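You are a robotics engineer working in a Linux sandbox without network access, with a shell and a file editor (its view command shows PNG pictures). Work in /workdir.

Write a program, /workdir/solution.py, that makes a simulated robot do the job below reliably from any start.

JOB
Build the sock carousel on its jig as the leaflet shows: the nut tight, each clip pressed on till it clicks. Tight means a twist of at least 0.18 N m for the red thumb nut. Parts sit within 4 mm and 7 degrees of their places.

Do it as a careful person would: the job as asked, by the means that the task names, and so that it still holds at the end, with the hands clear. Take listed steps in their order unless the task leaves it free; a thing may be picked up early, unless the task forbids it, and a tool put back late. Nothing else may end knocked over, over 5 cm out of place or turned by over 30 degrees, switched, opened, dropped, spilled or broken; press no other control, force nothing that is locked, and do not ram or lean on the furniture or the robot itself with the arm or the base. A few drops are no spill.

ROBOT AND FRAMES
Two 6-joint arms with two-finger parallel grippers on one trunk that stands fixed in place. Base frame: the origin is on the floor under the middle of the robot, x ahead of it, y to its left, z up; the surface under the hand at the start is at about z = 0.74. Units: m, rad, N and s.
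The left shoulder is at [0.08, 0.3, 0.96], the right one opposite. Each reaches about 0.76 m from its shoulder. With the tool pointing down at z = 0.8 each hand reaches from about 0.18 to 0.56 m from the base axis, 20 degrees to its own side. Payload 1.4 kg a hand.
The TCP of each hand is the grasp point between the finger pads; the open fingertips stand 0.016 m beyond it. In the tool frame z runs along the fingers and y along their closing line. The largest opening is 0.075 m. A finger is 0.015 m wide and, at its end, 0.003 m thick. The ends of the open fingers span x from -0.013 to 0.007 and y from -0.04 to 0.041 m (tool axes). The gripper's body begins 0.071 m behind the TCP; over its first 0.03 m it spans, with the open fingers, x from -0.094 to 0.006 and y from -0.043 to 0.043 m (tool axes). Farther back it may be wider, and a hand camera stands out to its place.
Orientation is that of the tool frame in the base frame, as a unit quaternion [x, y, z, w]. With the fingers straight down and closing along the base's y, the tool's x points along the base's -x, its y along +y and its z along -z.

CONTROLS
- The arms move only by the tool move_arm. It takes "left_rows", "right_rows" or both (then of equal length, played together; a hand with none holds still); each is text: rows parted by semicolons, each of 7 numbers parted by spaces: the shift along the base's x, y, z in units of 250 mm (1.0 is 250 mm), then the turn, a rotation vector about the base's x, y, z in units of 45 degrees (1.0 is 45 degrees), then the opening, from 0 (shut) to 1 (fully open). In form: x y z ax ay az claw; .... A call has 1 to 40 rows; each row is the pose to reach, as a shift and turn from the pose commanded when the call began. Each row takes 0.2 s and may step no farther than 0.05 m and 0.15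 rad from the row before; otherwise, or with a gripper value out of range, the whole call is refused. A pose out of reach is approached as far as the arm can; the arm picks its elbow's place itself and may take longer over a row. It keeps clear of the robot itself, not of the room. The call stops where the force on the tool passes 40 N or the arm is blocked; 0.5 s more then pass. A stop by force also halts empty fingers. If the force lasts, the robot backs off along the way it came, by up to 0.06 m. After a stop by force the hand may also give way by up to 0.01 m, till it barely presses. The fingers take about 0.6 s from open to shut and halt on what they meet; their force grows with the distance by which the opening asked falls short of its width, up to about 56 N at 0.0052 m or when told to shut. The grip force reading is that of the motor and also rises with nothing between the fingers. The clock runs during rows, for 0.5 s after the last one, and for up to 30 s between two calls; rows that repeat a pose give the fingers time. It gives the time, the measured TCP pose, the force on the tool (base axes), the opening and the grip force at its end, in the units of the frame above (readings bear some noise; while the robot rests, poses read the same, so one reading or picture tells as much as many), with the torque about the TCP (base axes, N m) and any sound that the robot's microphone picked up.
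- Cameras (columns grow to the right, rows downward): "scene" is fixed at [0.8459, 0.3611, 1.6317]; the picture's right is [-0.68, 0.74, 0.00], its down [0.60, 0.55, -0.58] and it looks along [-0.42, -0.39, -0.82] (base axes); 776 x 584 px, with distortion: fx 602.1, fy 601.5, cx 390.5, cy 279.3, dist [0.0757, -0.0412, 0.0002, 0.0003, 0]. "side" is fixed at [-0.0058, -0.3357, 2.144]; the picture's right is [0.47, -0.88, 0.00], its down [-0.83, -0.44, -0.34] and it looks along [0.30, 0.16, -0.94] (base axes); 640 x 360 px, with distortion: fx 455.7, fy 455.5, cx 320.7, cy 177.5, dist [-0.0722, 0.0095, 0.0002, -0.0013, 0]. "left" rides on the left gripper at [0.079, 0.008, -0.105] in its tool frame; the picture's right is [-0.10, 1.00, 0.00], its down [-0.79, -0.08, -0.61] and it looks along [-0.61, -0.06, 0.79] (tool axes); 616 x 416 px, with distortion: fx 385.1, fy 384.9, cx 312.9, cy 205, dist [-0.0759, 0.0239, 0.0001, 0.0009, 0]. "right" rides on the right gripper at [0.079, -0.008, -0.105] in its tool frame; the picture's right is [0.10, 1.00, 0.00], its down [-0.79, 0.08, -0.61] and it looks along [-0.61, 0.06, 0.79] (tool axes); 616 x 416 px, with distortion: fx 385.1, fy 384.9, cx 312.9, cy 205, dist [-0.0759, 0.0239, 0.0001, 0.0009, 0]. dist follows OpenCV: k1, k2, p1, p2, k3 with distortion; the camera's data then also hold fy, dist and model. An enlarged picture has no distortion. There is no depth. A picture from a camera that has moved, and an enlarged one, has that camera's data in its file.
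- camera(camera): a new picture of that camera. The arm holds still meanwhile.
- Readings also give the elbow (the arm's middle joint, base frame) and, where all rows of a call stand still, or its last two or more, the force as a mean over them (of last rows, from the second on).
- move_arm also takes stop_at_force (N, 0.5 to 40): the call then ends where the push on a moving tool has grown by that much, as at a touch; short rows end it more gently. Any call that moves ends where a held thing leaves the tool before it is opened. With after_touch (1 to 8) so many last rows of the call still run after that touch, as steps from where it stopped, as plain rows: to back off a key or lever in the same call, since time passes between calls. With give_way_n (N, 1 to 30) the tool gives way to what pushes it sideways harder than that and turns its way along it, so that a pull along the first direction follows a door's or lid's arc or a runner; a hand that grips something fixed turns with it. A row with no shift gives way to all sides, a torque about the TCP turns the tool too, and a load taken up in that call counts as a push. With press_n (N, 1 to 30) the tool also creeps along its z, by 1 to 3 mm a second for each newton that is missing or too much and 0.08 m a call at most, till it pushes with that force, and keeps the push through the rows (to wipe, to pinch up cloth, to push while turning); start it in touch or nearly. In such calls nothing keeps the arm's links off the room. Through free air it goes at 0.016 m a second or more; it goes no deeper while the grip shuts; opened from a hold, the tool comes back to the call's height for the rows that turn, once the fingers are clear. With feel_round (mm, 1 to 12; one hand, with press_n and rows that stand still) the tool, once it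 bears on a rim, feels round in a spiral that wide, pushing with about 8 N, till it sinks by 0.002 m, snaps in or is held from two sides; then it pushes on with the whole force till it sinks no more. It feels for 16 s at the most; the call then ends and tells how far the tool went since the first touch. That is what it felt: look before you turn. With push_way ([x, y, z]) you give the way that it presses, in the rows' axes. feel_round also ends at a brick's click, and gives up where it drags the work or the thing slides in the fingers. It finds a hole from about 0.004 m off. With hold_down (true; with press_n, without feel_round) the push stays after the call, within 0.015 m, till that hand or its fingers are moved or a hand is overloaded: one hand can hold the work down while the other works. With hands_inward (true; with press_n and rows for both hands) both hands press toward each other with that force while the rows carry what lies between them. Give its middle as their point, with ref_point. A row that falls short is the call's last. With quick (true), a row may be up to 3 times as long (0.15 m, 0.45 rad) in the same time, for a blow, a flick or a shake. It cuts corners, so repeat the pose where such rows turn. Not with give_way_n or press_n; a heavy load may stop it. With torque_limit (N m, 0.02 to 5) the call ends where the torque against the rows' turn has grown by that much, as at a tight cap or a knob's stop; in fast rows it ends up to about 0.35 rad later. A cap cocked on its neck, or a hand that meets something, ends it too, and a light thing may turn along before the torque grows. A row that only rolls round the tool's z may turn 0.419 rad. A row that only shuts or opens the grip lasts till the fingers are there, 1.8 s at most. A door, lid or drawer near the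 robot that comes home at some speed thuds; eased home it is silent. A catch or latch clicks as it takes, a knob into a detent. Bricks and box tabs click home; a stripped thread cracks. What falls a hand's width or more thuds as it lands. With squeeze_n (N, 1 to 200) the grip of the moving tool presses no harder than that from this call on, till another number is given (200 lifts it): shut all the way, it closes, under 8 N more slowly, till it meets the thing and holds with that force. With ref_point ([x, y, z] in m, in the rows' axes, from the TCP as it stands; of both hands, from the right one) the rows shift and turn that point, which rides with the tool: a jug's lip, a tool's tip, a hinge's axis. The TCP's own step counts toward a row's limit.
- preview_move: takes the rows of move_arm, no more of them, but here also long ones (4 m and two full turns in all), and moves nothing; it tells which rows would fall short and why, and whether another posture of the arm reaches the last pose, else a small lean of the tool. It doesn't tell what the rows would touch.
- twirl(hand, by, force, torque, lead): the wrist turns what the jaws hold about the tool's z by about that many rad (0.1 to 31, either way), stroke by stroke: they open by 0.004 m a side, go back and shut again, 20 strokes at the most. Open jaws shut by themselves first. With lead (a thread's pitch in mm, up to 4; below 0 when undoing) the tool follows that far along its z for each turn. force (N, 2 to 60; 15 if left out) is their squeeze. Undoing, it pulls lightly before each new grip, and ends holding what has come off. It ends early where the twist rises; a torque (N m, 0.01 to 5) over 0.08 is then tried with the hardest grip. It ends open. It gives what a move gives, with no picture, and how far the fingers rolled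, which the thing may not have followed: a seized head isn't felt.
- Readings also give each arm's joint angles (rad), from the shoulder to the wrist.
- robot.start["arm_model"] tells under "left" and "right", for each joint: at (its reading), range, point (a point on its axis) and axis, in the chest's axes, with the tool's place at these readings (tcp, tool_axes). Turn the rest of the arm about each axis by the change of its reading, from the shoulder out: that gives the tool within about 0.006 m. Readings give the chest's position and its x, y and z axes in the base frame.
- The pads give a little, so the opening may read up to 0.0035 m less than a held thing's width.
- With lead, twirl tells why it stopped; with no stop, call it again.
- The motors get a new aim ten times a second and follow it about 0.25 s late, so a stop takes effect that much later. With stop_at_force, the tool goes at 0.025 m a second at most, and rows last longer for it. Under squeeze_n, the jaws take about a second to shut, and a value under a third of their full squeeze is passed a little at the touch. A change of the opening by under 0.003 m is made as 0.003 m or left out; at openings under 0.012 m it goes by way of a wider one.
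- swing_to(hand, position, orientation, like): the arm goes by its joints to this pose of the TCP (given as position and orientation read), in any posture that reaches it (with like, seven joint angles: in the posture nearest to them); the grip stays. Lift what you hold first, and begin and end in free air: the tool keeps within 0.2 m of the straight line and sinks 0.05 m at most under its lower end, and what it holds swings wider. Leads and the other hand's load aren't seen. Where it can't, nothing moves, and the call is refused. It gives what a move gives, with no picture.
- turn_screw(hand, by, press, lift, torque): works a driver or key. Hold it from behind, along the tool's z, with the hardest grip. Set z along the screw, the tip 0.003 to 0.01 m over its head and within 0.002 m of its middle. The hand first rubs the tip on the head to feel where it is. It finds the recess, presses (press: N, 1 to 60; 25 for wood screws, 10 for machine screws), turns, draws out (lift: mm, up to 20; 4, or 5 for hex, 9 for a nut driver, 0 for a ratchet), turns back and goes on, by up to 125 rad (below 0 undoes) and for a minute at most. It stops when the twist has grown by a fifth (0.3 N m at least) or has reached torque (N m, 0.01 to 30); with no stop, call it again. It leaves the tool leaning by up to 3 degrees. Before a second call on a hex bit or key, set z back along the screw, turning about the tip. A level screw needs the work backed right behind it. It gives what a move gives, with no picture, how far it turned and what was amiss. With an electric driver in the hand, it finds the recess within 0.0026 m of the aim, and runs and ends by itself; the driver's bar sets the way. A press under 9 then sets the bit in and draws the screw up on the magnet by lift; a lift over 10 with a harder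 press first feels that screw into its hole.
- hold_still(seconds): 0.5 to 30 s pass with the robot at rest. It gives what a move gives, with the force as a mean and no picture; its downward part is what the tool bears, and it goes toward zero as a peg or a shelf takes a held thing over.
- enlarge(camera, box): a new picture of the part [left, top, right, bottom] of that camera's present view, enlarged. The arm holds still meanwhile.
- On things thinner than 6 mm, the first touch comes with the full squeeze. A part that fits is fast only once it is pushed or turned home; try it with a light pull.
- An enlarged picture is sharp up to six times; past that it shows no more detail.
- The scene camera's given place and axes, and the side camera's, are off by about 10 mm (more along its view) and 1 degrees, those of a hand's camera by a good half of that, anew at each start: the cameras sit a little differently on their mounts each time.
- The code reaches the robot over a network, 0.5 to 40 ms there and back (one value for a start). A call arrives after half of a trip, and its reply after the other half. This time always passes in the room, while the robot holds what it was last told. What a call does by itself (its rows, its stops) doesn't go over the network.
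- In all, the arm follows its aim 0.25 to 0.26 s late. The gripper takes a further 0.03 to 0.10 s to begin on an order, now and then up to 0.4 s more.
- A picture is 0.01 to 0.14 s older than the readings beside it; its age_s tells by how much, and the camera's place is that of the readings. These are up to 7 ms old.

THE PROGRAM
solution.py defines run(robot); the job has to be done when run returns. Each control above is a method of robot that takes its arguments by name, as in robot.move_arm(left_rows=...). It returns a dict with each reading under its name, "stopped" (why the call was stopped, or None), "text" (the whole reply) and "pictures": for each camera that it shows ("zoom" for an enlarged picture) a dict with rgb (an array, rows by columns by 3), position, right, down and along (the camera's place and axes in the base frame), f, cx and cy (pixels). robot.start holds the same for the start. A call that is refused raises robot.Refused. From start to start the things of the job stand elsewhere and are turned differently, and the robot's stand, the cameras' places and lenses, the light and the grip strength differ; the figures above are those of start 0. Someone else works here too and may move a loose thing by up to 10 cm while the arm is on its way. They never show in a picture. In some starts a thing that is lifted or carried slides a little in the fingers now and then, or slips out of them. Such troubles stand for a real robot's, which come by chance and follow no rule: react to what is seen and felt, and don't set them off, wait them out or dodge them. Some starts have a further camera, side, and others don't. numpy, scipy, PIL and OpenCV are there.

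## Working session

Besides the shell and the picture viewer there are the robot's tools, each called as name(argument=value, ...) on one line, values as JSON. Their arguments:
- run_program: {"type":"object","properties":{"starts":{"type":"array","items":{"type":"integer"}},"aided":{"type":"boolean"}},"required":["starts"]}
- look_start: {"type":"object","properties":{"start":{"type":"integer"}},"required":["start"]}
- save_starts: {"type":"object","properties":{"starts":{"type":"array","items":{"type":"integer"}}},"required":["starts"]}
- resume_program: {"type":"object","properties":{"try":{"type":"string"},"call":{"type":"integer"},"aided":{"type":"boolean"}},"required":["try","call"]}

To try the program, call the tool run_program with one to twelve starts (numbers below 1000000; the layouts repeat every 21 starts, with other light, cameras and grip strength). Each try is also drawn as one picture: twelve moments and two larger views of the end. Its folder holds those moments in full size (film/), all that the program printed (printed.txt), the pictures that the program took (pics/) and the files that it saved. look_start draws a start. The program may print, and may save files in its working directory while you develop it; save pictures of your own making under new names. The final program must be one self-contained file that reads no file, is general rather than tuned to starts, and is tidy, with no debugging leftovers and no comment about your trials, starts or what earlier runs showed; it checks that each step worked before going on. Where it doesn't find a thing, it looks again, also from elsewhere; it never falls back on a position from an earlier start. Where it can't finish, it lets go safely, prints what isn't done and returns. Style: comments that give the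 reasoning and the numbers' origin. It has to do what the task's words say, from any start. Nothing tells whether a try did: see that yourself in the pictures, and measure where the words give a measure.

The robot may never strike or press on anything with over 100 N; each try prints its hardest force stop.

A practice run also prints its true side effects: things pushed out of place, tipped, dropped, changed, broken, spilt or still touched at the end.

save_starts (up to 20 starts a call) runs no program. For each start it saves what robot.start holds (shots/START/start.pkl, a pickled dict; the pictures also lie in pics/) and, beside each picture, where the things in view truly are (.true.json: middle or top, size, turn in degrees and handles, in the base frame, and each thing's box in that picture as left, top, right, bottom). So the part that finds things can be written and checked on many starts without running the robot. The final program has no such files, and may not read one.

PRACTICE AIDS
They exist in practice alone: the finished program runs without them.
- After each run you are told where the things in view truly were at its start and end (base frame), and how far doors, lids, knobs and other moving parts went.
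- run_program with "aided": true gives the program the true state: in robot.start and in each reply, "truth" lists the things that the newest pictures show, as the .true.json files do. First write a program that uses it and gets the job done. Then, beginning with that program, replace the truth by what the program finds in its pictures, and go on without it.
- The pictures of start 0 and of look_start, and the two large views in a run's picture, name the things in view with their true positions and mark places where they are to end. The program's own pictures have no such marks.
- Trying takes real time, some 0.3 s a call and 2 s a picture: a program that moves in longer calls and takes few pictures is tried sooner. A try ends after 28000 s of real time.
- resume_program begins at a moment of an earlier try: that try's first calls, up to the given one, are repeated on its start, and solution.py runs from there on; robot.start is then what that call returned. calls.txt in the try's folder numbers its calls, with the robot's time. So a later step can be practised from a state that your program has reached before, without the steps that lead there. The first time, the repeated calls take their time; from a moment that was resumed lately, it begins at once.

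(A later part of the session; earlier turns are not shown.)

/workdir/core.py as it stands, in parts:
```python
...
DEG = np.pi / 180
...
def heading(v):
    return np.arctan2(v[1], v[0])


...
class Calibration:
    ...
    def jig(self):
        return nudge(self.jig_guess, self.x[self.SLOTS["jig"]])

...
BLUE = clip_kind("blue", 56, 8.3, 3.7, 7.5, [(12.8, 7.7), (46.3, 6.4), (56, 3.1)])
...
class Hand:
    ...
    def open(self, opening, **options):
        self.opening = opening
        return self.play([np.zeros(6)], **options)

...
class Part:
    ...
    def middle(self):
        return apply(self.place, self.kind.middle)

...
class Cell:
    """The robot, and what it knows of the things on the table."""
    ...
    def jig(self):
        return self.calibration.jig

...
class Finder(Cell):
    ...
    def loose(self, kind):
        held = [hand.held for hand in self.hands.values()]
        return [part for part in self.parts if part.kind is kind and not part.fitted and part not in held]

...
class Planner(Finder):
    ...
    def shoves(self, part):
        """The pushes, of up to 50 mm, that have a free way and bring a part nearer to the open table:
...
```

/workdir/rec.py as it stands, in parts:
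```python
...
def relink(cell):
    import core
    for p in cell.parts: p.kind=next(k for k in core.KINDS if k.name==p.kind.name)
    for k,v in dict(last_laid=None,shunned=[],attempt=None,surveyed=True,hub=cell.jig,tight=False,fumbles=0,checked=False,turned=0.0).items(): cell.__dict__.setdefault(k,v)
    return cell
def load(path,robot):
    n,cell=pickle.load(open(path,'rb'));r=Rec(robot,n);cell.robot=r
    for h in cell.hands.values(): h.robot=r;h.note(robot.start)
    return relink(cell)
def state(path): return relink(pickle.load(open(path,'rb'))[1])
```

```bash
cd /workdir && cat src/70_cell.py
```

```text
# ---------------------------------------------------------------- the work place

def aimed(z, x_hint):
    """Axes with this z, and x as near to the hint as can be."""
    z = unit(np.asarray(z, float))
    x = unit(x_hint - (x_hint @ z) * z)
    return np.array([x, np.cross(z, x), z]).T


def drawn_in(q, share):
    """A posture on the way to one with the hand high and near the shoulder."""
    return q + share * (np.r_[q[0], 0.1, 1.5, 1.3, q[4:]] - q)


def raised(hand, q, height, way=Z):
    high = inverse(hand.name, pose(height * way) @ forward(hand.name, q))
    return high if np.isfinite(strain(high)) else drawn_in(q, height / 0.3)


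class Part:
    def __init__(self, kind, place):
        self.kind, self.place = kind, place
        self.fitted, self.sharp = False, 0.0

    @property
    def middle(self):
        return apply(self.place, self.kind.middle)

    def solids(self):
        return [s.at(self.place) for s in self.kind.solids]


class Cell:
    """The robot, and what it knows of the things on the table."""

    # Drawn in and turned outward, a hand is clear of the table and of the other arm's work.
    PARKED = np.array([-0.6, -0.25, 1.75, 1.3, np.pi / 2, 0])

    def __init__(self, robot):
        self.robot, self.calibration = robot, Calibration()
        self.hands = {name: Hand(robot, name, self.calibration) for name in SIDE}
        self.leaflet = self.board = self.table = self.hub = self.last_laid = None
        self.parts, self.last_seen = [], np.array([0.4, 0, TABLE])
        self.jig_known = self.surveyed = self.tight = self.checked = False
        self.turned = 0.0
        # The hand and the pose with which a part is being taken or fitted, and those with which that went wrong.
        self.attempt, self.shunned, self.fumbles = None, [], 0
        self.random = np.random.default_rng(0)

    @property
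    def jig(self):
        return self.calibration.jig

    def other(self, hand):
        return self.hands["left" if hand.name == "right" else "right"]

    def obstacles(self, without=()):
        solids = [TABLE_SOLID] + TRUNK_SOLIDS
        for place, pieces in ((self.jig if self.jig_known else None, JIG_SOLIDS), (self.leaflet, LEAFLET_SOLIDS), (self.board, BOARD_SOLIDS),
                              (self.table, WALL_SOLIDS)):
            solids += [s.at(place) for s in pieces if place is not None]
        held = [hand.held for hand in self.hands.values()]
        return solids + [s for part in self.parts if part not in held and part not in without for s in part.solids()]

    def room_at(self, hand, postures, balls, solids):
        """The clearance of an arm in each posture."""
        tools = np.array([self.calibration.tool(hand.name, q) for q in postures])
        postures, balls = np.array(postures), carried(tools, balls)
        return np.minimum(clearance(np.concatenate([balls, arm_balls(hand.name, postures)], axis=1), solids),
                          own_room(hand.name, postures, balls) + 10 * MM)

    def route(self, hand, goal, margin):
        """Postures to pass on the way to goal, or None. An end may have less room than the
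        margin; the way then has to gain room as it leaves that end."""
        balls, solids = hand.balls(), self.obstacles() + self.other(hand).solids()
        ends = np.minimum(self.room_at(hand, [hand.q, goal], balls, solids), margin) - 1.5 * MM

        def free(a, b):
            path = np.linspace(a, b, int(np.abs(b - a).max() / 0.04) + 3)
            need = np.minimum(ends[0] + 0.05 * np.abs(path - hand.q).max(axis=1), ends[1] + 0.05 * np.abs(path - goal).max(axis=1))
            return np.all(self.room_at(hand, path, balls, solids) >= np.minimum(need, margin))

        def arches(a, b):
            yield [b]
            for lifted, amounts in ((functools.partial(raised, hand), (0.04, 0.09, 0.15)), (drawn_in, (0.5, 1))):
                for amount in amounts:
                    first, last = lifted(a, amount), lifted(b, amount)
                    yield from ([lifted((a + b) / 2, amount), b], [first, b], [last, b], [first, last, b])
            for _ in range(10):
                between = self.random.uniform(np.minimum(a, b), np.maximum(a, b))
                yield [raised(hand, a, 0.06), drawn_in(between, self.random.random()), raised(hand, b, 0.06), b]

        def doorway(q):
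            """The roomiest of some postures that can be had straight from one in a narrow place."""
            near = [q] + [raised(hand, q, self.random.uniform(0.03, 0.09), unit(self.random.normal(size=3) + Z)) for _ in range(30)]
            return next((near[k] for k in np.argsort(-self.room_at(hand, near, balls, solids)) if free(q, near[k])), q)

        def ways():
            yield from arches(hand.q, goal)
            for _ in range(2):
                first, last = doorway(hand.q), doorway(goal)
                yield from ([first] + way + [goal] for way in arches(first, last))

        return next((way for way in ways() if all(free(a, b) for a, b in zip([hand.q] + way, way))), None)

    def travel(self, hand, goal, margin=15 * MM):
        """Takes a hand to a posture through free air; the other one makes room first."""
        other = self.other(hand)
        if goal is not self.PARKED and np.abs(other.q - self.PARKED).max() > 0.2:
            self.travel(other, self.PARKED)
        way = self.route(hand, goal, margin) or self.route(hand, goal, margin / 2) or self.route(hand, goal, 2 * MM)
        if way is None:
            raise Trouble(f"no free way for the {hand.name} arm")
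        hand.sweep(way)

    def reopen(self, hand, opening):
        """Sets an empty hand's opening, after drawing back from whatever stands between or beside its fingers."""
        if abs(opening - hand.opening) > 0.5 * MM:
            swept = np.vstack([hand.balls(width) for width in np.linspace(hand.width, opening, 4)])
            near = [hand.q] + [raised(hand, hand.q, height, way) for height in (0.02, 0.04, 0.07) for way in (-hand.tool[:3, 2], Z)]
            rooms = self.room_at(hand, near, swept, self.obstacles())
            if first := np.argmax(rooms >= min(rooms.max(), 10 * MM)):
                self.travel(hand, near[first])
            hand.open(opening)

    def fixed_views(self):
        views = []
        for name in self.robot.start["pictures"]:
            if name not in SIDE:
                view = View(self.robot.camera(camera=name)["pictures"][name], name)
                view.pose = self.calibration.camera(view)
                views.append(view)
        return views

    # ------------------------------------------------------------ finding the jig, and calibrating on it

    def blockers(self, view, without=()):
        """What may stand between a camera and a thing, in the camera's frame."""
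        back = inv(view.pose)
        things = [(part.kind.shape, back @ part.place, 1.5 * MM) for part in self.parts
                  if part not in without and view.inside(view.project(part.middle), -150)
                  and all(part is not hand.held for hand in self.hands.values())]
        if view.camera in SIDE:
            hand, own = self.hands[view.camera], inv(self.calibration.mount(view.camera))
            things.append((hand_shape(view.opening), own, 1.2 * MM))
            if hand.held is not None and hand.held not in without:
                things.append((hand.held.kind.shape, own @ hand.grip, 2 * MM))
        return things

    def sight_fingers(self, view):
        """The fingers in a hand's own picture tell where its camera sits."""
        shape = Shape(fingers(view.opening, 4))
        shape.sharp[:] = False
        seen = inv(self.calibration.mount(view.camera))
        offset, _ = Edges(view, shape, seen, spacing=3).best_shift(28)
        seen = nudge(seen, np.r_[offset / view.f * 0.12, 0, 0, 0, 0])
        x, covariance, (score,) = fit_edges([(view, shape, lambda x: nudge(seen, x), ())], [5 * MM] * 3 + [1 * DEG] * 3, (14, 9, 5, 3))
        if score > 0.45:
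            self.calibration.add(view, "hand", nudge(seen, x), covariance + np.diag([0.3 * MM] * 3 + [0.3 * DEG] * 3) ** 2)
            view.pose = self.calibration.camera(view)
        return score > 0.45

    def sight_jig(self, view):
        """Fits the jig to a view, and adds that to the calibration. Tells whether it was seen."""
        seen, unsure = self.calibration.expect(view, "jig")
        blockers = self.blockers(view)
        doubt = np.sqrt(unsure[0, 0] + unsure[1, 1]) / seen[2, 3] * view.f
        hub = HUB if not any(part.fitted for part in self.parts) else None
        if doubt > 6:
            offset, _ = Edges(view, RIM, seen, blockers).best_shift(int(min(3.5 * doubt, 130)))
            moved = np.r_[(view.pixels(seen[:3, 3]) + offset - view.centre) / view.f, 1]
            seen = pose(rotation=rot(np.cross(unit(seen[:3, 3]), unit(moved)))) @ seen
            x, _, _ = fit_edges([(view, RIM, lambda x: nudge(seen, x), blockers)], [0.01, 0.01, 0.02, 0.07, 0.07, 0.07], (24, 16, 10, 5))
            seen = nudge(seen, x)
        if hub and (doubt > 6 or np.trace(unsure[3:, 3:]) > (2 * DEG) ** 2):
            turns = np.arange(-36, 36, 3) * DEG
            scores = [Edges(view, hub, seen @ turn(Z, a), blockers, 2.5).best_shift(3)[1] for a in turns]
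            seen = seen @ turn(Z, turns[np.argmax(scores)])
        targets = [(view, shape, lambda x: nudge(seen, x), blockers) for shape in (RIM, hub) if shape]
        x, covariance, scores = fit_edges(targets, [5 * MM] * 3 + [3 * DEG] * 3, (8, 5, 3))
        if scores[0] < 0.3 or scores[-1] < 0.25:
            return False
        self.calibration.add(view, "jig", nudge(seen, x), covariance)
        view.pose = self.calibration.camera(view)
        return True

    def viewpoints(self, hand, point, distances, count):
        """Random postures from which a hand's camera has a point just above its fingertips."""
        tools = []
        for _ in range(count):
            lean = rot(np.r_[self.random.uniform(-0.8, 0.8, 2), 0])
            axes = lean @ rot(Z * self.random.uniform(-np.pi, np.pi)) @ DOWN
            camera = pose(rotation=axes) @ self.calibration.mount(hand.name)
            ray = unit(np.array([self.random.uniform(-0.2, 0.2), self.random.uniform(-0.3, -0.2), 1]))
            tools.append(pose(point - apply(camera, ray * self.random.uniform(*distances)), axes))
        postures = self.calibration.rough_joints(hand.name, np.array(tools))
        return postures[strain(postures) < 0.8]

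    def calibrate(self, hand, count=8):
        """Looks at the jig from the postures that teach most about this arm. Returns the views."""
        solids = self.obstacles()
        postures = self.viewpoints(hand, self.jig[:3, 3], (0.2, 0.42), 1500)[:150]
        room = self.room_at(hand, postures, hand_balls(hand.name, WIDEST), solids)
        views = []
        for q in postures[room > 0.035]:
            view = SimpleNamespace(camera=hand.name, q=q, terms=Calibration.terms(hand.name, q, np.zeros(6)))
            camera = self.calibration.camera(view)
            view.steep, view.distance = -unit(self.jig[:3, 3] - camera[:3, 3])[2], norm(self.jig[:3, 3] - camera[:3, 3])
            if view.steep > 0.55:
                views.append(view)
        seen, own, taken = 0, 0, []

        def worth(view):
            if seen == 0:
                return view.steep - 3 * abs(view.distance - 0.3) - 0.1 * np.abs(view.q - hand.q).max()
            _, rates, noise = self.calibration.predict(view, "jig")
            noise = noise + np.diag([1.5 * MM] * 3 + [0.6 * DEG] * 3) ** 2 * view.distance ** 2
            gain = np.linalg.slogdet(np.eye(6) + np.linalg.solve(noise, rates @ self.calibration.covariance @ rates.T))[1]
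            return gain - 0.15 * gain * np.abs(view.q - hand.q).max()

        for _ in range(2 * count):
            if seen == count or not views:
                break
            goal = views.pop(int(np.argmax([worth(v) for v in views]))).q
            self.reopen(hand, 45 * MM if own else WIDEST)
            self.travel(hand, goal, 30 * MM)
            view = hand.look()
            if own < 2:
                own += self.sight_fingers(view)
            seen += self.sight_jig(view)
            taken.append(view)
        if seen < 3:
            raise Trouble(f"the {hand.name} camera doesn't find the jig")
        return taken

    def locate_jig(self):
        """Finds the jig roughly: in the first pictures, then with the arms out of the way, then
        with the hands' cameras from several places."""
        views = [View(picture, name) for name, picture in self.robot.start["pictures"].items()]
        for hand in self.hands.values():
            self.travel(hand, self.PARKED)
        fixed = self.fixed_views()
        finds = [find_rim(view) for view in views + fixed]
        for name, azimuth in (("left", 0.4), ("right", 0.4), ("left", -0.1), ("right", -0.1), ("left", 0.8), ("right", 0.8)):
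            # The board and the floor score up to about 0.4.
            if max(score for _, score in finds) > 0.55:
                break
            self.travel(self.hands[name], np.array([azimuth, 0, 1.3, 1.3, np.pi / 2, 0]))
            finds.append(find_rim(self.hands[name].look()))
        middle, score = max(finds, key=lambda find: find[1])
        if score < 0.45:
            raise Trouble("the jig isn't to be seen")
        self.calibration.jig_guess, self.jig_known = pose(middle), True
        self.leaflet, _ = find_leaflet(fixed, middle)
```

```bash
cd /workdir && cat src/75_parts.py
```

```text
# ---------------------------------------------------------------- finding the parts

def colour_map(view, colour):
    """How surely each pixel has a part's colour, from 0 to 1. The limits lie midway between the
    parts' tints and those of the table and the wood, in light and in shadow."""
    light, red, yellow = view.tones.transpose(2, 0, 1)
    if colour == "green":
        return ramp(-red, 0.12, 0.26) * ramp(yellow, -0.15, -0.03)
    if colour == "blue":
        return ramp(-yellow, 0.12, 0.26) * ramp(-red, 0.08, 0.2)
    if colour == "red":
        return ramp(red - 0.6 * yellow, 0.22, 0.4)
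    if colour == "yellow":
        return ramp(yellow - 1.25 * red, 0.25, 0.42) * ramp(red, -0.12, -0.02) * ramp(yellow, 0.3, 0.45)
    return ramp(-np.hypot(red, yellow), -0.3, -0.2) * ramp(light, 4.3, 4.7)


def silhouette(view, shape, place, grow=0):
    mask = np.zeros(view.rgb.shape[:2], np.uint8)
    for piece in shape.pieces:
        seen = apply(inv(view.pose) @ place, piece)
        if seen[:, 2].min() > 0.005:
            cv2.fillConvexPoly(mask, cv2.convexHull(np.clip(view.pixels(seen), -3e4, 3e4).round().astype(np.int32)), 1)
    return cv2.dilate(mask, np.ones((2 * grow + 1, 2 * grow + 1), np.uint8)) > 0


def level_moves(kind, place):
    """A lattice of small shifts and turns of a part on a level top, in the part's own axes."""
    steps = np.arange(-9, 9.1, 1.5) * MM
    if kind.round or kind.stands(place):
        return grid_of(steps, steps, *[[0]] * 4) @ both(place)
    yaws = np.arange(-4, 5) * 2 * MM / (kind.high - kind.middle).max()
    along = rot(Z * heading(place[:3, :3] @ kind.length))
    return grid_of(np.arange(-13.5, 14, 1.5) * MM, steps[1:-1], [0], [0], [0], yaws) @ both(along.T @ place[:3, :3])


class Finder(Cell):
    """Keeps the list of parts in step with what the pictures show."""

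    def on_jig(self, spots):
        return (spots[..., 2] > JIG_TOP - 20 * MM) & (np.linalg.norm((spots - self.jig[:3, 3])[..., :2], axis=-1) < 0.135)

    def support(self, spots, inset=0.0):
        """The height of what a thing lies on, at a spot or many."""
        on_board = np.all(np.abs(apply(inv(self.board), spots)[..., :2]) < BOARD.corners.max(axis=0)[:2] - inset, axis=-1)
        return np.where(self.on_jig(spots), JIG_TOP, TABLE + BOARD_TOP * MM * on_board)

    def uneven(self, spot):
        """Whether a part with its middle here could lean on the board's edge, on a peg or on an arm."""
        x, y, _ = apply(inv(self.board), spot)
        return abs(x) < 0.175 and abs(y) < 0.094 or self.on_jig(spot)

    def screens(self, view):
        """The big things that may hide a part from a camera, in the room's frame; the jig comes first."""
        things = [(RIM, self.jig), (STAND, self.jig), (LEAFLET, self.leaflet), (SHELF, np.eye(4))]
        if view.camera in SIDE:
            things.append((hand_shape(view.opening), view.pose @ inv(self.calibration.mount(view.camera))))
        return things

    def fit_part(self, view, kind, guess, spread, schedule, without=(), roam=False):
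        """Lays a part on the edges of a view. spread is given for a shift and a turn about its
        middle, in the guess's own axes. Returns its place and how well it fits, from 0 to 1."""
        centre, back, eye = guess @ pose(kind.middle), pose(-kind.middle), inv(view.pose)
        blockers = self.blockers(view, without) + [(RIM, eye @ self.jig, 1 * MM)] * int(centre[2, 3] < JIG_TOP - 20 * MM)
        target = (view, kind.shape, lambda x: eye @ centre @ twist(x) @ back, blockers)
        if roam:
            centre = centre @ twist(search_edges([target], level_moves(kind, guess), 1.5 * MM))
        if not kind.round and not kind.stands(guess):
            # The long edges tell nothing about the place along them: that is searched for.
            centre = centre @ twist(fit_edges([target], spread, schedule[:2], spacing=3.0)[0])
            centre = centre @ twist(search_edges([target], np.outer(np.arange(-14, 15) * MM, np.r_[kind.length, 0, 0, 0]), MM))
            schedule = schedule[1:]
        x, _, (score,) = fit_edges([target], spread, schedule, spacing=3.0)
        place = centre @ twist(x) @ back
        return place, score + self.evidence(view, kind, place)

    def evidence(self, view, kind, place):
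        """What the faces of a part add to the score of its edges."""
        if kind is ARM:
            # An arm's two ends differ in little else than the hole, which is darker than all round it by
            # 0.7 or more; a peg's shaded side is so by 0.55 at most.
            points = apply(place, np.array([(x, y, ARM_TOP) for x, y in ((0, 0), (6, 0), (-6, 0), (0, 5.3), (0, -5.3))]) * MM)
            if place[2, 2] < 0.8 or not self.in_sight(view, points, 2).all():
                return 0.0
            light = sample(view.tones, view.project(points)[:, None])[:, 0, 0]
            return 0.2 * float(ramp(light[1:].min() - light[0], 0.45, 0.75)) - 0.1
        total, eye = 0.0, unit(apply(inv(place), view.pose[:3, 3]) - kind.middle)
        for normal, across, sign in ((X, Y, -1), (Y, X, 1)) if kind in CLIPS else ():
            # A clip's flat faces are plain, while its sides show the gap between the jaws.
            grid = grid_of(np.linspace(0.33, 0.8, 12) * kind.high[2], np.linspace(-0.5, 0.5, 9) * kind.high[0])
            points = apply(place, grid[:, :1] * Z + grid[:, 1:] * across + np.sign(eye @ normal) * normal * 0.88 * kind.high[0])
            rows = self.in_sight(view, points, 2).reshape(12, 9).all(axis=1)
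            if rows.sum() > 3:
                tones = sample(view.tones, view.project(points).reshape(12, 9, 2)[rows])
                busy = ramp(np.median(np.linalg.norm(np.ptp(tones, axis=1), axis=1)), 0.12, 0.4)
                total += 0.08 * sign * (2 * busy - 1) * ramp(abs(eye @ normal), 0.25, 0.5)
        return float(total)

    def propped(self, view, kind, place):
        """The ways in which a part that looks like this may lie on or against something 12 mm high,
        as the board and the arms are: level or pitched, and nearer or farther along the line of sight."""
        middle = apply(place, kind.middle)
        ray, length = unit(middle - view.pose[:3, 3]), place[:3, :3] @ kind.length
        ground = (JIG_TOP if self.on_jig(middle) else TABLE) + apply(kind.rests[0], kind.middle)[2]
        poses = [(0, 0), (6, 0), (12, 0)] + [(rise, way * pitch) for rise, pitch in ((6, 12), (9, 24), (16, 12)) for way in (1, -1) if kind in CLIPS]
        for rise, pitch in poses:
            # Turned about this axis, its length keeps its direction in the picture.
            axis = unit(np.cross(ray, length))
            axes = min((rot(axis * a) @ place[:3, :3] for a in np.arange(-45, 46) * DEG),
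                       key=lambda axes: abs((axes @ kind.length)[2] - np.sin(pitch * DEG)))
            level = kind.levelled(pose(rotation=axes))[:3, :3]
            axes = level if kind.round else rot(np.cross(level @ kind.length, axes @ kind.length)) @ level
            yield pose(middle + ray * (ground + rise * MM - middle[2]) / min(ray[2], -0.3), axes) @ pose(-kind.middle)

    def grounded(self, view, kind, place):
        """A part's size in a picture tells its distance only to some 5 mm. This slides it along the
        line of sight to the nearest place where it touches what is under it."""
        ray, slides = unit(apply(place, kind.middle) - view.pose[:3, 3]), np.arange(-8, 14, 0.5) * MM
        points = apply(place, kind.balls[:, :3]) + slides[:, None, None] * ray
        above = (points[..., 2] - self.support(points, 2.5 * MM)).min(axis=1)
        return pose(ray * slides[np.argmin((above / (1.5 * MM)) ** 2 + (slides / (5 * MM)) ** 2)]) @ place

    def resting_spread(self, kind, place, height=1.2):
        """How far a fit may take a part from a resting place, in the part's axes."""
        leaning = not kind.stands(place) and self.uneven(apply(place, kind.middle))
        room = np.diag([4 * MM, 4 * MM, (5 if leaning else height) * MM] + [(8 if leaning else 0.7) * DEG] * 2 + [(0.01 if kind.round else 10) * DEG]) ** 2
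        return both(place.T) @ room @ both(place)

    def colour_share(self, view, kind, place, colours=None):
        """The share of a part's body that is in sight, and how much of that has its colour."""
        points = apply(place, kind.body)
        shown = self.in_sight(view, points, 3)
        colours = colour_map(view, kind.colour).astype(np.float32) if colours is None else colours
        return shown.mean(), sample(colours, view.project(points[shown])[:, None]).mean() if shown.any() else 0.0

    def settle_on(self, view, kind, spot, yaw):
        """The resting place near a spot and heading, either way round, that fits a view best."""
        fits = []
        for rest in kind.rests:
            for flip in (0,) if kind.round else (0, np.pi):
                guess = pose((*spot[:2], self.support(spot)), rot(Z * (yaw + flip))) @ rest
                fits.append(self.fit_part(view, kind, guess, self.resting_spread(kind, guess), view.reaches(spot, (4, 2.5, 1.2, 0))))
        place, score = max(fits, key=lambda fit: fit[1])
        return self.grounded(view, kind, place) if self.uneven(spot) else place, score

    def blob_guesses(self, view, kind, colours, unknown):
        """Spots and headings at which a part's body would cover its colour best, blob by blob."""
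        count, labels, stats, centres = cv2.connectedComponentsWithStats((colours > 0.5).astype(np.uint8))
        height = apply(kind.rests[0], kind.middle)[2]
        flat = apply(kind.rests[0], kind.body)
        length, width = np.ptp(apply(kind.rests[0], kind.shape.corners), axis=0)[:2] / 2
        around = np.array([(x, y * (width + 5 * MM), height) for x in np.linspace(-length, length, 8) for y in (1, -1)]
                          + [(x * (length + 4 * MM), y * width / 2, height) for x in (1, -1) for y in (-1, -0.3, 0.3, 1)])
        for k in 1 + np.argsort(-stats[1:, 4]):
            spot = view.on_level(centres[k], JIG_TOP + height)
            high = norm((spot - self.jig[:3, 3])[:2]) < 0.126
            spot = spot if high else view.on_level(centres[k], TABLE + height)
            scale = view.f / norm(spot - view.pose[:3, 3])
            if view.rays(centres[k])[2] > -0.4 or not self.on_table(spot) or stats[k, 4] < 1.1 * length * width * scale ** 2:
                continue
            pixels = np.argwhere(labels == k)[:, ::-1]
            spots = view.on_level(pixels[self.random.integers(len(pixels), size=250)], self.support(spot) + height) - height * Z
            best, maybe = None, colours + 0.5 * unknown[int(high)]
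            for yaw in [0] if kind.round else np.arange(0, 180, 5) * DEG:
                inner, outer = (view.project(spots[:, None] + p @ rot(Z * yaw).T) for p in (flat, around))
                score = sample(maybe, inner).mean(axis=1) - 0.6 * sample(colours, outer).mean(axis=1)
                if best is None or score.max() > best[0]:
                    best = score.max(), spots[score.argmax()], yaw
            if best[0] > 0.4:
                yield best[1:]

    def disc_guesses(self, view, colours):
        """The white disc hardly stands out from the table; its dark hole does."""
        cell = 1.5 * MM
        xs, ys = np.arange(-0.26, 0.4, cell), np.arange(-0.65, 0.7, cell)
        spots = apply(self.table, grid_of(xs, ys, [12 * MM])).reshape(len(xs), len(ys), 3)
        uv = np.clip(view.project(spots), -9, 9999)
        light, plain = sample(view.tones, uv)[..., 0], (sample(colours, uv) * view.inside(uv)).astype(np.float32)
        radius = np.hypot(*np.mgrid[-16:17, -16:17]) * cell / MM

        def mean(image, inner, outer):
            ring = ((radius >= inner) & (radius < outer)).astype(np.float32)
            return cv2.filter2D(image, -1, ring / ring.sum())

        score = (mean(light, 6.5, 10.5) - mean(light, 0, 3.5)) * (mean(plain, 7, 22) > 0.85)
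        for _ in range(3):
            i, j = np.unravel_index(score.argmax(), score.shape)
            if score[i, j] > 0.12 and self.in_sight(view, spots[i, j][None])[0]:
                yield spots[i, j] - 12 * MM * Z, 0.0
            score[max(i - 12, 0):i + 13, max(j - 12, 0):j + 13] = 0

    def observe(self, view):
        """Drops the loose parts that a view shows to be gone, finds anew those that it shows
        better than any view before, and adds those that are new."""
        masks = [silhouette(view, shape, place, 2) for shape, place in self.screens(view)]
        hidden = np.any(masks[2:], axis=0)
        for kind in KINDS:
            if len(self.fitted(kind)) == kind.count:
                continue
            colours = (colour_map(view, kind.colour) * ~hidden).astype(np.float32)
            # What can't be seen of a part on the table, and of one on the jig.
            unknown = [(mask * (1 - colours)).astype(np.float32) for mask in (np.any(masks, axis=0), hidden)]
            doubted = []
            for part in self.loose(kind):
                distance = norm(part.middle - view.pose[:3, 3])
                shown, colour = self.colour_share(view, kind, part.place, colours)
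                if shown > 0.5 and distance < 0.6 and (colour < 0.3 or shown ** 2 * view.f / distance > 1.1 * part.sharp):
                    self.parts.remove(part)
                    doubted.append((part, colour))
            for part in self.parts:
                if part.kind is kind:
                    colours[silhouette(view, kind.shape, part.place, 3)] = 0
            found = []
            for _ in range(3):
                guesses = self.disc_guesses(view, colours) if kind is DISC else self.blob_guesses(view, kind, colours, unknown)
                added = [part for part in (self.add_part(view, kind, colours, *guess) for guess in guesses) if part]
                for part in added:
                    colours[silhouette(view, kind.shape, part.place, 3)] = 0
                found += added
                if not added or kind.count == 1:
                    break
            for part, colour in doubted:
                again = min(found, key=lambda p: norm(p.middle - part.middle), default=None)
                if again and norm(again.middle - part.middle) < 25 * MM:
                    found.remove(again)
                    part.place, part.sharp = again.place, again.sharp
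                    self.parts[self.parts.index(again)] = part
                elif colour > 0.3 and kind is not DISC and not self.overlaps(part):
                    self.parts.append(part)
        self.trace("seen", view, [(p.kind.shape, p.place) for p in self.parts], [len(self.loose(k)) for k in KINDS])

    def overlaps(self, part):
        """Whether a part would fill the same room as a known one of its kind."""
        body = apply(part.place, part.kind.body)
        return any((solid.distance(body) < 1 * MM).mean() > 0.2 for other in self.parts if other.kind is part.kind for solid in other.solids())

    def add_part(self, view, kind, colours, spot, yaw):
        distance = norm(spot - view.pose[:3, 3])
        if distance > 0.62:
            return None
        place, score = self.settle_on(view, kind, spot, yaw)
        part = Part(kind, place)
        shown, colour = self.colour_share(view, kind, place, colours)
        if self.overlaps(part) or shown < (0.3 if kind is ARM else 0.55) or colour < 0.55 or score < 0.25:
            return None
        part.sharp = shown ** 2 * view.f / distance
        self.parts.append(part)
        return part

    def loose(self, kind):
        held = [hand.held for hand in self.hands.values()]
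        return [part for part in self.parts if part.kind is kind and not part.fitted and part not in held]

    def fitted(self, kind):
        return [part for part in self.parts if part.kind is kind and part.fitted]

    def on_table(self, spot, margin=-0.02):
        x, y, _ = apply(inv(self.table), spot)
        return -0.235 + margin < x < 0.43 - margin and abs(y) < 0.7 - margin

    def in_sight(self, view, spots, border=12):
        """Which spots a view shows, with no finger, jig, leaflet or shelf before them."""
        shown = view.inside(view.project(spots), border) & (apply(inv(view.pose), spots)[:, 2] > 0.05)
        for shape, place in self.screens(view):
            shown[shown] = ~shape.hides(apply(inv(place), view.pose[:3, 3]), apply(inv(place), spots[shown]), 1 * MM)
        return shown

    # ------------------------------------------------------------ looking about

    def outlook(self, hand, q, opening=0.0):
        """The view, without a picture, that a hand's camera would have in a posture."""
        view = copy.copy(hand.any_view)
        view.q, view.opening, view.pose = q, opening, self.calibration.tool(hand.name, q) @ self.calibration.mount(hand.name)
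        return view

    def outlooks(self, hand, aims, distances, each):
        """Views to be had from free postures in which a hand's camera looks at one of the aims."""
        postures = np.vstack([self.viewpoints(hand, aim, distances, 12 * each)[:each] for aim in aims])
        if len(postures):
            postures = postures[self.room_at(hand, postures, hand_balls(hand.name, 0), self.obstacles()) > 0.035]
        return [self.outlook(hand, q) for q in postures]

    def look_from(self, view):
        hand = self.hands[view.camera]
        self.reopen(hand, 0.0)
        self.travel(hand, view.q, 30 * MM)
        return hand.look()

    def spots(self, xs, ys):
        """Spots 2 cm apart, in a part of the table's frame, where something could lie in view."""
        spots = apply(self.table, grid_of(np.arange(*xs, 0.02), np.arange(*ys, 0.02), [6 * MM]))
        spots[np.linalg.norm((spots - self.jig[:3, 3])[:, :2], axis=1) < 0.12, 2] = JIG_TOP + 6 * MM
        ahead, aside, _ = apply(inv(self.leaflet), spots).T
        return spots[((ahead < 0) | (np.abs(aside) > 0.22)) & ((spots[:, 0] > 0.15) | (np.abs(spots[:, 1]) > 0.44))]

    def tour(self, spots, weights=1.0):
        """Yields pictures that look down on the spots from about 0.35 m, till all are seen."""
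        views = [view for hand in self.hands.values()
                 for view in self.outlooks(hand, spots[self.random.integers(len(spots), size=50)], (0.3, 0.45), 3)]
        for view in views:
            rays = spots - view.pose[:3, 3]
            distance = np.linalg.norm(rays, axis=1)
            view.shown = self.in_sight(view, spots, 25) & (distance < 0.56) & (-rays[:, 2] > 0.62 * distance)
        todo = np.ones(len(spots), bool)
        while views := [view for view in views if (view.shown & todo).sum() >= 5]:
            view = max(views, key=lambda v: ((v.shown & todo) * weights).sum() / (2 + np.abs(v.q - self.hands[v.camera].q).max()))
            yield self.look_from(view)
            todo &= ~view.shown

    def close_up(self, points, landmarks=None):
        """A picture from above, and from near by, that shows as many of the points as can be."""
        middle = points.mean(axis=0)
        views = [view for hand in self.hands.values() for view in self.outlooks(hand, [middle], (0.2, 0.42), 60)]
        if not views:
            raise Trouble("a place can't be looked at")

        def worth(view):
            ray = middle - view.pose[:3, 3]
            return (8 * self.in_sight(view, points).mean() + (landmarks is not None and self.in_sight(view, landmarks).mean())
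                    - 3 * unit(ray)[2] - 2 * norm(ray) - 0.2 * np.abs(view.q - self.hands[view.camera].q).max())

        return self.look_from(max(views, key=worth))

    def survey(self):
        """Calibrates both arms on the jig, and finds all that lies round it."""
        self.locate_jig()
        views = []
        for hand in sorted(self.hands.values(), key=lambda hand: norm(arm_base(hand.name) - self.jig[:3, 3])):
            views += self.calibrate(hand)
            self.travel(hand, self.PARKED)
        fixed = self.fixed_views()
        for view in fixed:
            self.sight_jig(view)
        for view in fixed + views:
            view.pose = self.calibration.camera(view)
        self.leaflet, a = find_leaflet(fixed, self.jig[:3, 3])
        self.place_board(fixed + views[::2])
        views = list(self.tour(self.spots((-0.23, 0.32), (-0.48, 0.57))))
        self.place_board(fixed + [view for view in views if self.in_sight(view, apply(self.board, BOARD.corners)).mean() > 0.4])
        self.trace("fixed", fixed[0], [(LEAFLET, self.leaflet), (BOARD, self.board), (RIM, self.jig)], a, self.jig[:3, 3] / MM, (inv(self.table) @ self.board)[:2, 3] / MM)
        while views:
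            self.observe(views.pop(0))
        self.hub, self.surveyed = self.jig, True

    def place_board(self, views):
        """The board lies square to the table, and so tells how that is turned."""
        self.board, _ = find_board(views, self.jig[:3, 3])
        self.table = pose((*self.jig[:2, 3], TABLE), self.board[:3, :3])

    def search(self, kind, radius, wanted):
        """Looks about, first round the place where a part was last seen, till that many of its kind are known."""
        spots = self.spots((-0.23, 0.43), (-0.68, 0.69))
        distances = np.linalg.norm((spots - self.last_seen)[:, :2], axis=1)
        near = distances < max(radius, np.sort(distances)[50])
        views = self.tour(spots[near], 0.02 + np.exp(-(distances[near] / 0.15) ** 2))
        while sum(part.kind is kind for part in self.parts) < wanted and (view := next(views, None)):
            self.observe(view)

    def find(self, kind):
        for _ in range(3):
            if not self.loose(kind):
                self.search(kind, np.inf, len(self.fitted(kind)) + 1)
        if not self.loose(kind):
            raise Lacking(f"no further {kind.name} is to be found")
```

```bash
cd /workdir && cat dev.py | tail -80; cat rec.py; cat tt.sh; cat sim.py; cat tru.py
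```

```text
def draw(view,items,scale=1,box=None):
    im=cv2.resize(view.rgb,None,fx=scale,fy=scale,interpolation=cv2.INTER_CUBIC)
    for it in items:
        shape,seen=it[:2];bl=it[2] if len(it)>2 else ();col=it[3] if len(it)>3 else (255,0,255)
        e=Edges(view,shape,seen,bl,spacing=4/scale)
        for u in (e.uv+.5)*scale-.5: cv2.circle(im,(int(round(u[0]*16)),int(round(u[1]*16))),10,col,-1,cv2.LINE_AA,4)
    if box is not None: im=im[int(box[1]*scale):int(box[3]*scale),int(box[0]*scale):int(box[2]*scale)]
    return im
def grid(ims,out,cols=3,w=None,labels=None):
    if w: ims=[cv2.resize(i,(w,int(i.shape[0]*w/i.shape[1])),interpolation=cv2.INTER_AREA if w<i.shape[1] else cv2.INTER_CUBIC) for i in ims]
    H=max(i.shape[0] for i in ims);W=max(i.shape[1] for i in ims);rows=-(-len(ims)//cols)
    M=np.zeros((rows*H,cols*W,3),np.uint8)
    for k,i in enumerate(ims):
        y,x=k//cols*H,k%cols*W;M[y:y+i.shape[0],x:x+i.shape[1]]=i
        cv2.putText(M,str(labels[k] if labels else k),(x+4,y+16),0,.5,(255,255,0),1,cv2.LINE_AA)
    Image.fromarray(M).save(out)
def loadpic(path):
    import json
    d=json.load(open(path+'.json'));d['rgb']=np.array(Image.open(path+'.png').convert('RGB'));return d
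def tcp(r,h): return pose(r[h+'_position'],Rotation.from_quat(r[h+'_orientation']).as_matrix())
def ba(items,make,G,free,iters=4,reach=4,prior=(.004,.004,.01,.06,.06,.06),gsig=2.):
    """items: list of dict(views=[(view,Tcam_from_group,blockers)],S=pose); make(g)->list of shapes' (pieces,marks)"""
    G=dict(G)
    for it in range(iters):
        defs=make(G);shapes=[Shape(*d) for d in defs]
        def corners(g): return [np.vstack(list(d[0])+[m[0] for m in d[1]]) for d in make(g)]
        c0=corners(G);dc=[[(b-a)/1e-3 for a,b in zip(c0,corners({**G,k:G[k]+1e-3}))] for k in free]
        H=np.eye(len(free))/gsig**2;b=np.zeros(len(free));back=[];sc=[]
        for item in items:
            S=item['S'];A=[];B=[];r=[];w=[]
            for v,T,bl in item['views']:
                for si,sh in enumerate(shapes):
                    e=Edges(v,sh,T@S,bl,3.)
                    if len(e)<8: continue
                    e.search(reach+1);miss,ww=e.match(T@S,max(.8,reach/3));o=e.offsets(T@S)
                    A.append(np.array([e.offsets(T@nudge(S,s))-o for s in np.eye(6)*1e-6]).T*1e6)
                    p0=e.points;cols=[]
                    for d in dc:
                        dd=d[si][sh.edges[e.edge]];e.points=p0+1e-2*(dd[:,0]*(1-e.share[:,None])+dd[:,1]*e.share[:,None]);cols.append((e.offsets(T@S)-o)*100)
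                    B.append(np.array(cols).T);r.append(miss);w.append(ww)
            A,B,r,w=np.vstack(A),np.vstack(B),np.concatenate(r),np.concatenate(w);item['score']=w.mean();sc.append(w.mean())
            Hi=np.linalg.inv(A.T@(A*w[:,None])+np.diag(np.array(item.get('prior',prior))**-2.));AB=A.T@(B*w[:,None]);ar=A.T@(r*w)
            H+=B.T@(B*w[:,None])-AB.T@Hi@AB;b+=B.T@(r*w)-AB.T@Hi@ar;back.append((Hi,AB,ar))
        d=np.linalg.solve(H,b)
        for k,x in zip(free,d): G[k]+=x
        for item,(Hi,AB,ar) in zip(items,back): item['S']=nudge(item['S'],Hi@(ar-AB@d))
    print('score',np.round(np.mean(sc),3),{k:round(float(v),2) for k,v in G.items()})
    return G
def full(v):
    r,g,b=np.log(cv2.GaussianBlur(v.rgb.astype(np.float32),(0,0),0.8)+12).transpose(2,0,1)
    v.tones=np.dstack([(r+g+b)/3,1.2*(r-g),0.9*(r+g)/2-0.9*b]);v.known_slopes={};return v
NAMED={'hub':HUB,'rim':RIM,'leaflet':LEAFLET,'board':BOARD,**{k.name:k.shape for k in KINDS}}
class Tracer:
    """dev: logs to trace.txt, streams views to views.pkl, saves the state at each step"""
    def __init__(s): s.f=open('trace.txt','w');s.v=open('views.pkl','wb');s.last=None;s.troubles=[]
    def line(s,*a): print(*[np.round(x,1) if isinstance(x,np.ndarray) else round(x,3) if isinstance(x,float) else x for x in a],file=s.f,flush=True)
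    def __call__(s,cell,tag,view,*a):
        import rec,time
        n=cell.robot.n;cell.robot.note=s.line
        if view is not None:
            things,a=a[0],a[1:]
            pickle.dump((n,tag,rec.slim(view),[(next(k for k,x in NAMED.items() if x is sh),p) for sh,p in things],{h.name:(h.grip,h.held and h.held.kind.name) for h in cell.hands.values()}),s.v);s.v.flush()
        if tag=='step': rec.save(cell,f'state{n}.pkl');a+=('sim',round(cell.robot.time),'wall',round(time.time()-cell.robot.t0),'cpu',round(time.process_time()))
        if tag=='TROUBLE' and isinstance(a[1],ValueError): import traceback;s.line(''.join(traceback.format_exception(a[1])));a=('VALUEERROR '+a[0],)
        if tag=='TROUBLE': a=a[:1];s.troubles.append(f'{n} {a[0]}');rec.save(cell,f'trouble{n}.pkl')
        s.line(n,tag,*a)
def dev_run(robot,state=None,action=None):
    import rec,traceback,time
    cv2.setNumThreads(1);tr=Tracer();Cell.trace=lambda s,*a:tr(s,*a)
    c=rec.load(state,robot) if state else Builder(rec.Rec(robot));c.robot.note=tr.line
    try:
        if not state and action: c.survey()
        action(c) if action else c.build()
    except Exception as e:
        tr.line(traceback.format_exc());print('CRASH',repr(e))
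    if not action:
        try: c.leave()
        except Exception as e: tr.line(traceback.format_exc())
    rec.save(c,'end.pkl')
    print([len(c.fitted(k)) for k in KINDS],c.robot.n,'calls, wall',round(time.time()-c.robot.t0),'cpu',round(time.process_time()),tr.troubles[:8])
# dev only: records calls, lets a state be saved and resumed
import pickle,time,numpy as np,copy,cv2
class Rec:
    def __init__(s,robot,n=0): s.r=robot;s.n=n;s.start=robot.start;s.Refused=robot.Refused;s.t0=time.time();s.f=open('log.pkl','wb');s.note=None;s.time=0
    def __getattr__(s,name):
        if name.startswith('__') or name in('r','n','log'): raise AttributeError(name)
        f=getattr(s.r,name)
        def g(**kw):
            out=f(**kw);s.n+=1;s.time=out.get('time',s.time)
            pickle.dump((s.n,name,kw,{k:v for k,v in out.items() if k!='pictures'}),s.f);s.f.flush()
            if s.note and (out.get('stopped') or out.get('heard')): s.note(s.n,'  !',out.get('stopped'),out.get('heard'))
            return out
        return g
def stream(path):
    with open(path,'rb') as f:
        while True:
            try: yield pickle.load(f)
            except (EOFError,pickle.UnpicklingError): return
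def slim(v):
    v=copy.copy(v);v.tones=None;v.known_slopes={};return v
def save(cell,path):
    r=cell.robot;cell.robot=None
    for h in cell.hands.values(): h.robot=None;h.reply={k:v for k,v in h.reply.items() if k!='pictures'}
    pickle.dump((r.n,cell),open(path,'wb'));cell.robot=r
    for h in cell.hands.values(): h.robot=r
def relink(cell):
    import core
    for p in cell.parts: p.kind=next(k for k in core.KINDS if k.name==p.kind.name)
    for k,v in dict(last_laid=None,shunned=[],attempt=None,surveyed=True,hub=cell.jig,tight=False,fumbles=0,checked=False,turned=0.0).items(): cell.__dict__.setdefault(k,v)
    return cell
def load(path,robot):
    n,cell=pickle.load(open(path,'rb'));r=Rec(robot,n);cell.robot=r
    for h in cell.hands.values(): h.robot=r;h.note(robot.start)
    return relink(cell)
def state(path): return relink(pickle.load(open(path,'rb'))[1])
#!/bin/bash
awk -v a=$2 -v b=$3 '$1>=a && $1<=b' runs/*$1/trace.txt | cut -c1-150
# offline planning test on true layouts
from dev import *
import rec,sys,time
Cell.trace=lambda *a:None
def scene(s):
    c=rec.relink(pickle.load(open('/workdir/scenes.pkl','rb'))[s]);c.last_laid=None;return c
def desc(p):
    g=p.grasp;r=f"[{g.swivel/DEG:.0f},{g.tilt/DEG:.0f}]" if g.swivel or g.tilt else '[end]' if g.width>.04 else '[peg]' if g.width<.006 else ''
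    return f"{p.hand.name[0]}{p.cost:.1f}{r}"+('' if p.final else '>')
def fit_all(c,kind):
    for p in c.loose(kind):
        p.place=c.vacant(ARM,c.slots())[0] if kind is ARM else c.vacant(kind,c.pegs(kind))[0] if kind in CLIPS else c.on_stud(12 if kind is DISC else 24)[0];p.fitted=True
def simulate(c,s):
    out=[];t0=time.time();bad=0
    for kind in KINDS:
        o=[];n=0
        while c.loose(kind) and n<22:
            n+=1
            plan=(c.choose_arm() if kind is ARM else c.choose_clip(kind) if kind in CLIPS else c.plan_for(c.loose(kind)[0],c.on_stud(HEAD_TOP if kind is DISC else STUD_TOP))) or c.make_room(kind)
            if plan is None:
                p=c.loose(kind)[0];t=time.time();sh=cheapest((c.plan_shove(p,h,np.array(list(c.shoves(p))),d) for d in ((.008,.035),(0,0)) for h in c.hands.values()),-.5)
                if sh is None: break
                o.append(f"[shove {sh.hand.name[0]} {sh.drag} {p.middle[:2].round(3)} by {(sh.shift[:2]/MM).round()} at {(sh.path[2][:2,3]/MM).round()} z{sh.path[1][:3,2].round(2)} {time.time()-t:.0f}s]");p.place=pose(sh.shift*.8)@p.place;continue
            o.append(('' if plan.part.kind is kind else 'N')+desc(plan));plan.part.place=plan.goal;plan.part.fitted=plan.final;c.last_laid=plan.part
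            if kind is NUT and plan.final: plan.part.place=shift(z=-.009)@plan.goal;h,g,st=c.choose_stroke(plan.part.place);o.append(f'[{plan.grasp.lean/DEG:.0f} turn {h.name[0]} {st/DEG:.0f} lean {np.arccos(-g[2,2])/DEG:.0f}]')
        for p in c.loose(kind): o.append(f"FAIL({p.middle[0]:.3f},{p.middle[1]:.3f},{p.middle[2]:.3f} {heading(p.place[:3,:3]@kind.length)/DEG:.0f})");bad+=1
        fit_all(c,kind);out.append(kind.name[:1]+' '+' '.join(x for x in o if '[' in x or 'N' in x or 'F' in x or float(x[1:4])>1.2)+f' ({n})')
    print(s,f'bad {bad} {time.time()-t0:.0f}s',' | '.join(out),flush=True)
if __name__=='__main__':
    for s in map(int,sys.argv[1:]): simulate(scene(s),s)
from dev import *
import rec,glob,sys
def log(run): return list(rec.stream(glob.glob(f'/workdir/runs/*{run}')[0]+'/log.pkl'))
def tr(run):
    d={}
    for l in open(glob.glob(f'/workdir/runs/*{run}')[0]+'/trace.txt'):
        w=l.split()
        if w and w[0].isdigit(): d.setdefault(int(w[0]),[]).append(l.strip())
    return d
```

```bash
cd /workdir && ./tt.sh 033_start60 840 1000 | head -70; cat > a1.py <<'E'
from dev import *
import rec,time
Cell.trace=lambda *a:None
c=rec.state('runs/033_start60/trouble873.pkl')
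p=c.loose(BLUE)[0]
print(p.middle,heading(p.place[:3,2])/DEG,p.place[2,:3])
print('jig',c.jig[:3,3],'board',c.board[:3,3],heading(c.board[:3,0])/DEG)
s=pickle.load(open('scenes.pkl','rb'))[18];s=rec.relink(s)
for q in s.loose(BLUE): print(q.middle.round(4),heading(q.place[:3,2])/DEG)
print('jig',s.jig[:3,3],'board',s.board[:3,3],heading(s.board[:3,0])/DEG)
print(np.array(list(c.shoves(p))).round(3))
E
OMP_NUM_THREADS=1 python a1.py; OMP_NUM_THREADS=1 python sim.py 18
```

```text
844 held 0.5 0.61 [-1.9 -0.1 -1.  -0.2 -1.2 -0.2] 13.9 0.08
844 target 0.61 211 [-0.6 -0.4 -0.1 -0.6 -0.8  0.4] [ 0.6  1.6 -1.9]
845 tap [0. 0.] [ 1.9 -1.8] 0.08 4.2
846 tap [0. 0.] [ 0.5 -2.2] -0.064 3.5
847 tap [0. 0.] [ 1.2 -0.4] -0.139 3.4
848 tap [0. 0.] [1.3 0. ] -0.133 4.0
849 tap [-0.2  0. ] [-0.4 -0.7] -0.572 4.5
850 tap [0.  0.5] [-1.3 -0.9] -0.098 4.6
854 held 0.61 0.61 [-0.   0.1 -0.1 -0.3 -0.3  0.1] 13.9 0.08
854 target 0.63 166 [-0.3 -0.8 -0.2 -0.4  0.2 -0.5] [-0.   0.8 -1.5]
855 tap [0.  0.8] [0.1 1. ] -3.426 0.0
856 more [0.3 1.2] -5.71 -0.5
857 target 0.39 97 [0.7 1.  0.9 0.2 0.3 0.1] [-0.5  1.  -1.9]
857 over True [-0.7 -0.9  2.7  0.6 -0.3  0.3]
858 push [ 0.4  0.3 -0.9  0.5 -0.2  0.2] [-5.1 -4.   1.2] 13.9 
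859 push [ 0.3  0.4 -1.1  0.6 -0.2  0.1] [-2.4 -1.8  3.1] 13.9 
860 push [ 0.7  0.5 -1.3  0.5 -0.3  0.1] [-0.2  0.   5.5] 13.9 
861 push [ 0.7  0.1 -1.7  0.5 -0.3 -0.4] [-1.8 -0.4  7.1] 13.9 
862 push [ 0.7  0.1 -2.2  0.5 -0.3 -0.4] [-0.5  0.1 10.4] 13.9 
863 push [ 0.8  0.1 -2.6  0.5 -0.3 -0.4] [-2.8 -2.2 13. ] 13.9 
864   ! None snap
864 push [ 0.4  1.3 -3.6  0.3 -0.3 -0.2] [-3.  -2.4 12.1] 13.9 snap
868 step fit 1 x blue clip sim 1248 wall 2012 cpu 112
872 seen [0, 0, 0, 0, 1]
873 pin [68. 25. 40. 22.] 1.0 1.0 [ 182.4 -132.1  747. ] -2.93
873 TROUBLE the fingertips have no room for a push
873 step fit 1 x blue clip sim 1262 wall 2063 cpu 140
877 seen [0, 0, 0, 0, 1]
878 pin [67. 26. 36. 17.] 1.0 1.0 [ 182.1 -132.   747.8] -1.452
878 TROUBLE the fingertips have no room for a push
878 step fit 1 x blue clip sim 1297 wall 2135 cpu 167
880 seen [0, 0, 0, 0, 1]
881 pin [66. 21. 34. 15.] 1.0 0.998 [ 181.4 -130.8  747.5] -2.959
881 TROUBLE the fingertips have no room for a push
881 step fit 1 x blue clip sim 1326 wall 2197 cpu 194
883 seen [0, 0, 0, 0, 1]
884 pin [68. 24. 44. 26.] 1.0 1.0 [ 180.8 -131.2  748.1] -3.146
884 shove right True 1.588 [ 205.2 -150.1  775.2] [ 24.8 -43.    0. ] [-0.2  0.7 -0.7]
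890   ! stopped in row 3 (right hand): the force on the tool changed by as much as was asked; the commanded pose now lies on the row's line, as far al
890 shoved [-26.2  41.3   0.5] [-0.6 -0.8 -0.6]
893 seen [0, 0, 0, 0, 1]
895 seen [0, 0, 0, 0, 1]
896 pin [70. 34. 51. 22.] 1.0 1.0 [ 180.9 -131.1  748.1] -2.921
896 shove right True 2.426 [ 205.3 -149.3  775.2] [  7.2 -40.6   0. ] [-0.2  0.7 -0.7]
902   ! stopped in row 5 (right hand): the force on the tool changed by as much as was asked; the commanded pose now lies on the row's line, as far al
902 shoved [-5.  19.9  1.5] [ 0.8 -0.8  0.7]
905 seen [0, 0, 0, 0, 1]
907 seen [0, 0, 0, 0, 1]
908 pin [70. 24. 44. 11.] 1.0 0.967 [ 181.6 -129.3  748.6] -3.571
910 seen [0, 0, 0, 0, 1]
911 pin [69. 25. 41. 15.] 1.0 0.981 [ 180.6 -129.6  747.1] -3.707
911 TROUBLE the fingertips have no room for a push
911 step fit 1 x blue clip sim 1449 wall 2443 cpu 282
913 seen [0, 0, 0, 0, 1]
914 pin [61. 25. 44.  9.] 1.0 0.983 [ 180.8 -130.3  746.6] -3.459
914 TROUBLE the fingertips have no room for a push
914 step fit 1 x blue clip sim 1478 wall 2503 cpu 310
916 seen [0, 0, 0, 0, 1]
917 pin [63. 31. 48. 17.] 1.0 0.985 [ 180.3 -130.9  745.8] -3.922
917 TROUBLE the fingertips have no room for a push
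917 step fit 1 x blue clip sim 1510 wall 2567 cpu 338
919 seen [0, 0, 0, 0, 1]
920 pin [60. 23. 38. 10.] 1.0 0.984 [ 180.4 -132.2  747.9] -3.477
920 TROUBLE the fingertips have no room for a push
920 step fit 1 x blue clip sim 1540 wall 2626 cpu 365
923 seen [0, 0, 0, 0, 1]
924 pin [66. 27. 38. 16.] 1.0 1.0 [ 179.9 -130.1  747.2] -2.528
924 TROUBLE the fingertips have no room for a push
924 step fit 1 x blue clip sim 1574 wall 2686 cpu 392
926 seen [0, 0, 0, 0, 1]
[ 0.182 -0.132  0.747] 159.63832241500864 [-0.999 -0.002 -0.051]
jig [ 0.366 -0.1    0.82 ] board [ 0.347 -0.389  0.74 ] 0.07836157337556039
[ 0.347 -0.368  0.759] -139.0
[ 0.18  -0.132  0.747] 160.0
[ 0.358 -0.269  0.747] -62.0
[ 0.441 -0.45   0.759] -173.0
[ 0.233 -0.466  0.749] 0.7199519154841152
jig [ 0.365 -0.1    0.82 ] board [ 0.343 -0.389  0.74 ] -0.18877274479265058
[[ 1.     0.     0.     0.03   0.015]
 [-0.174 -0.985  0.     0.05   0.029]
 [ 0.174 -0.985  0.     0.05   0.042]
 [ 0.5   -0.866  0.     0.05   0.05 ]
 [ 0.766 -0.643  0.     0.05   0.048]
 [ 0.94  -0.342  0.     0.04   0.031]]
18 bad 0 161s a  (5) | c  (1) | t [0 turn r 200 lean 0] (2) | y r1.3[0,16]> [shove r False [ 0.175 -0.397] by [ 6. 34.] at [ 173. -455.] z[-0.5   0.17 -0.85] 10s] [shove r False [ 0.18 -0.37] by [-8. 43.] at [ 193. -408.] z[-0.44  0.41 -0.8 ] 18s] [shove r False [ 0.174 -0.336] by [ 9. 49.] at [ 176. -383.] z[-0.63  0.37 -0.68] 9s] r1.6[0,24]> (17) | b r0.7[15,16]> [shove r True [ 0.18  -0.132] by [  6. -34.] at [ 204. -150.] z[-0.22  0.68 -0.7 ] 20s] [shove r True [ 0.185 -0.159] by [ 37. -31.] at [ 200. -173.] z[-0.31  0.6  -0.73] 20s] r1.7[-45,0]> (14)
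```

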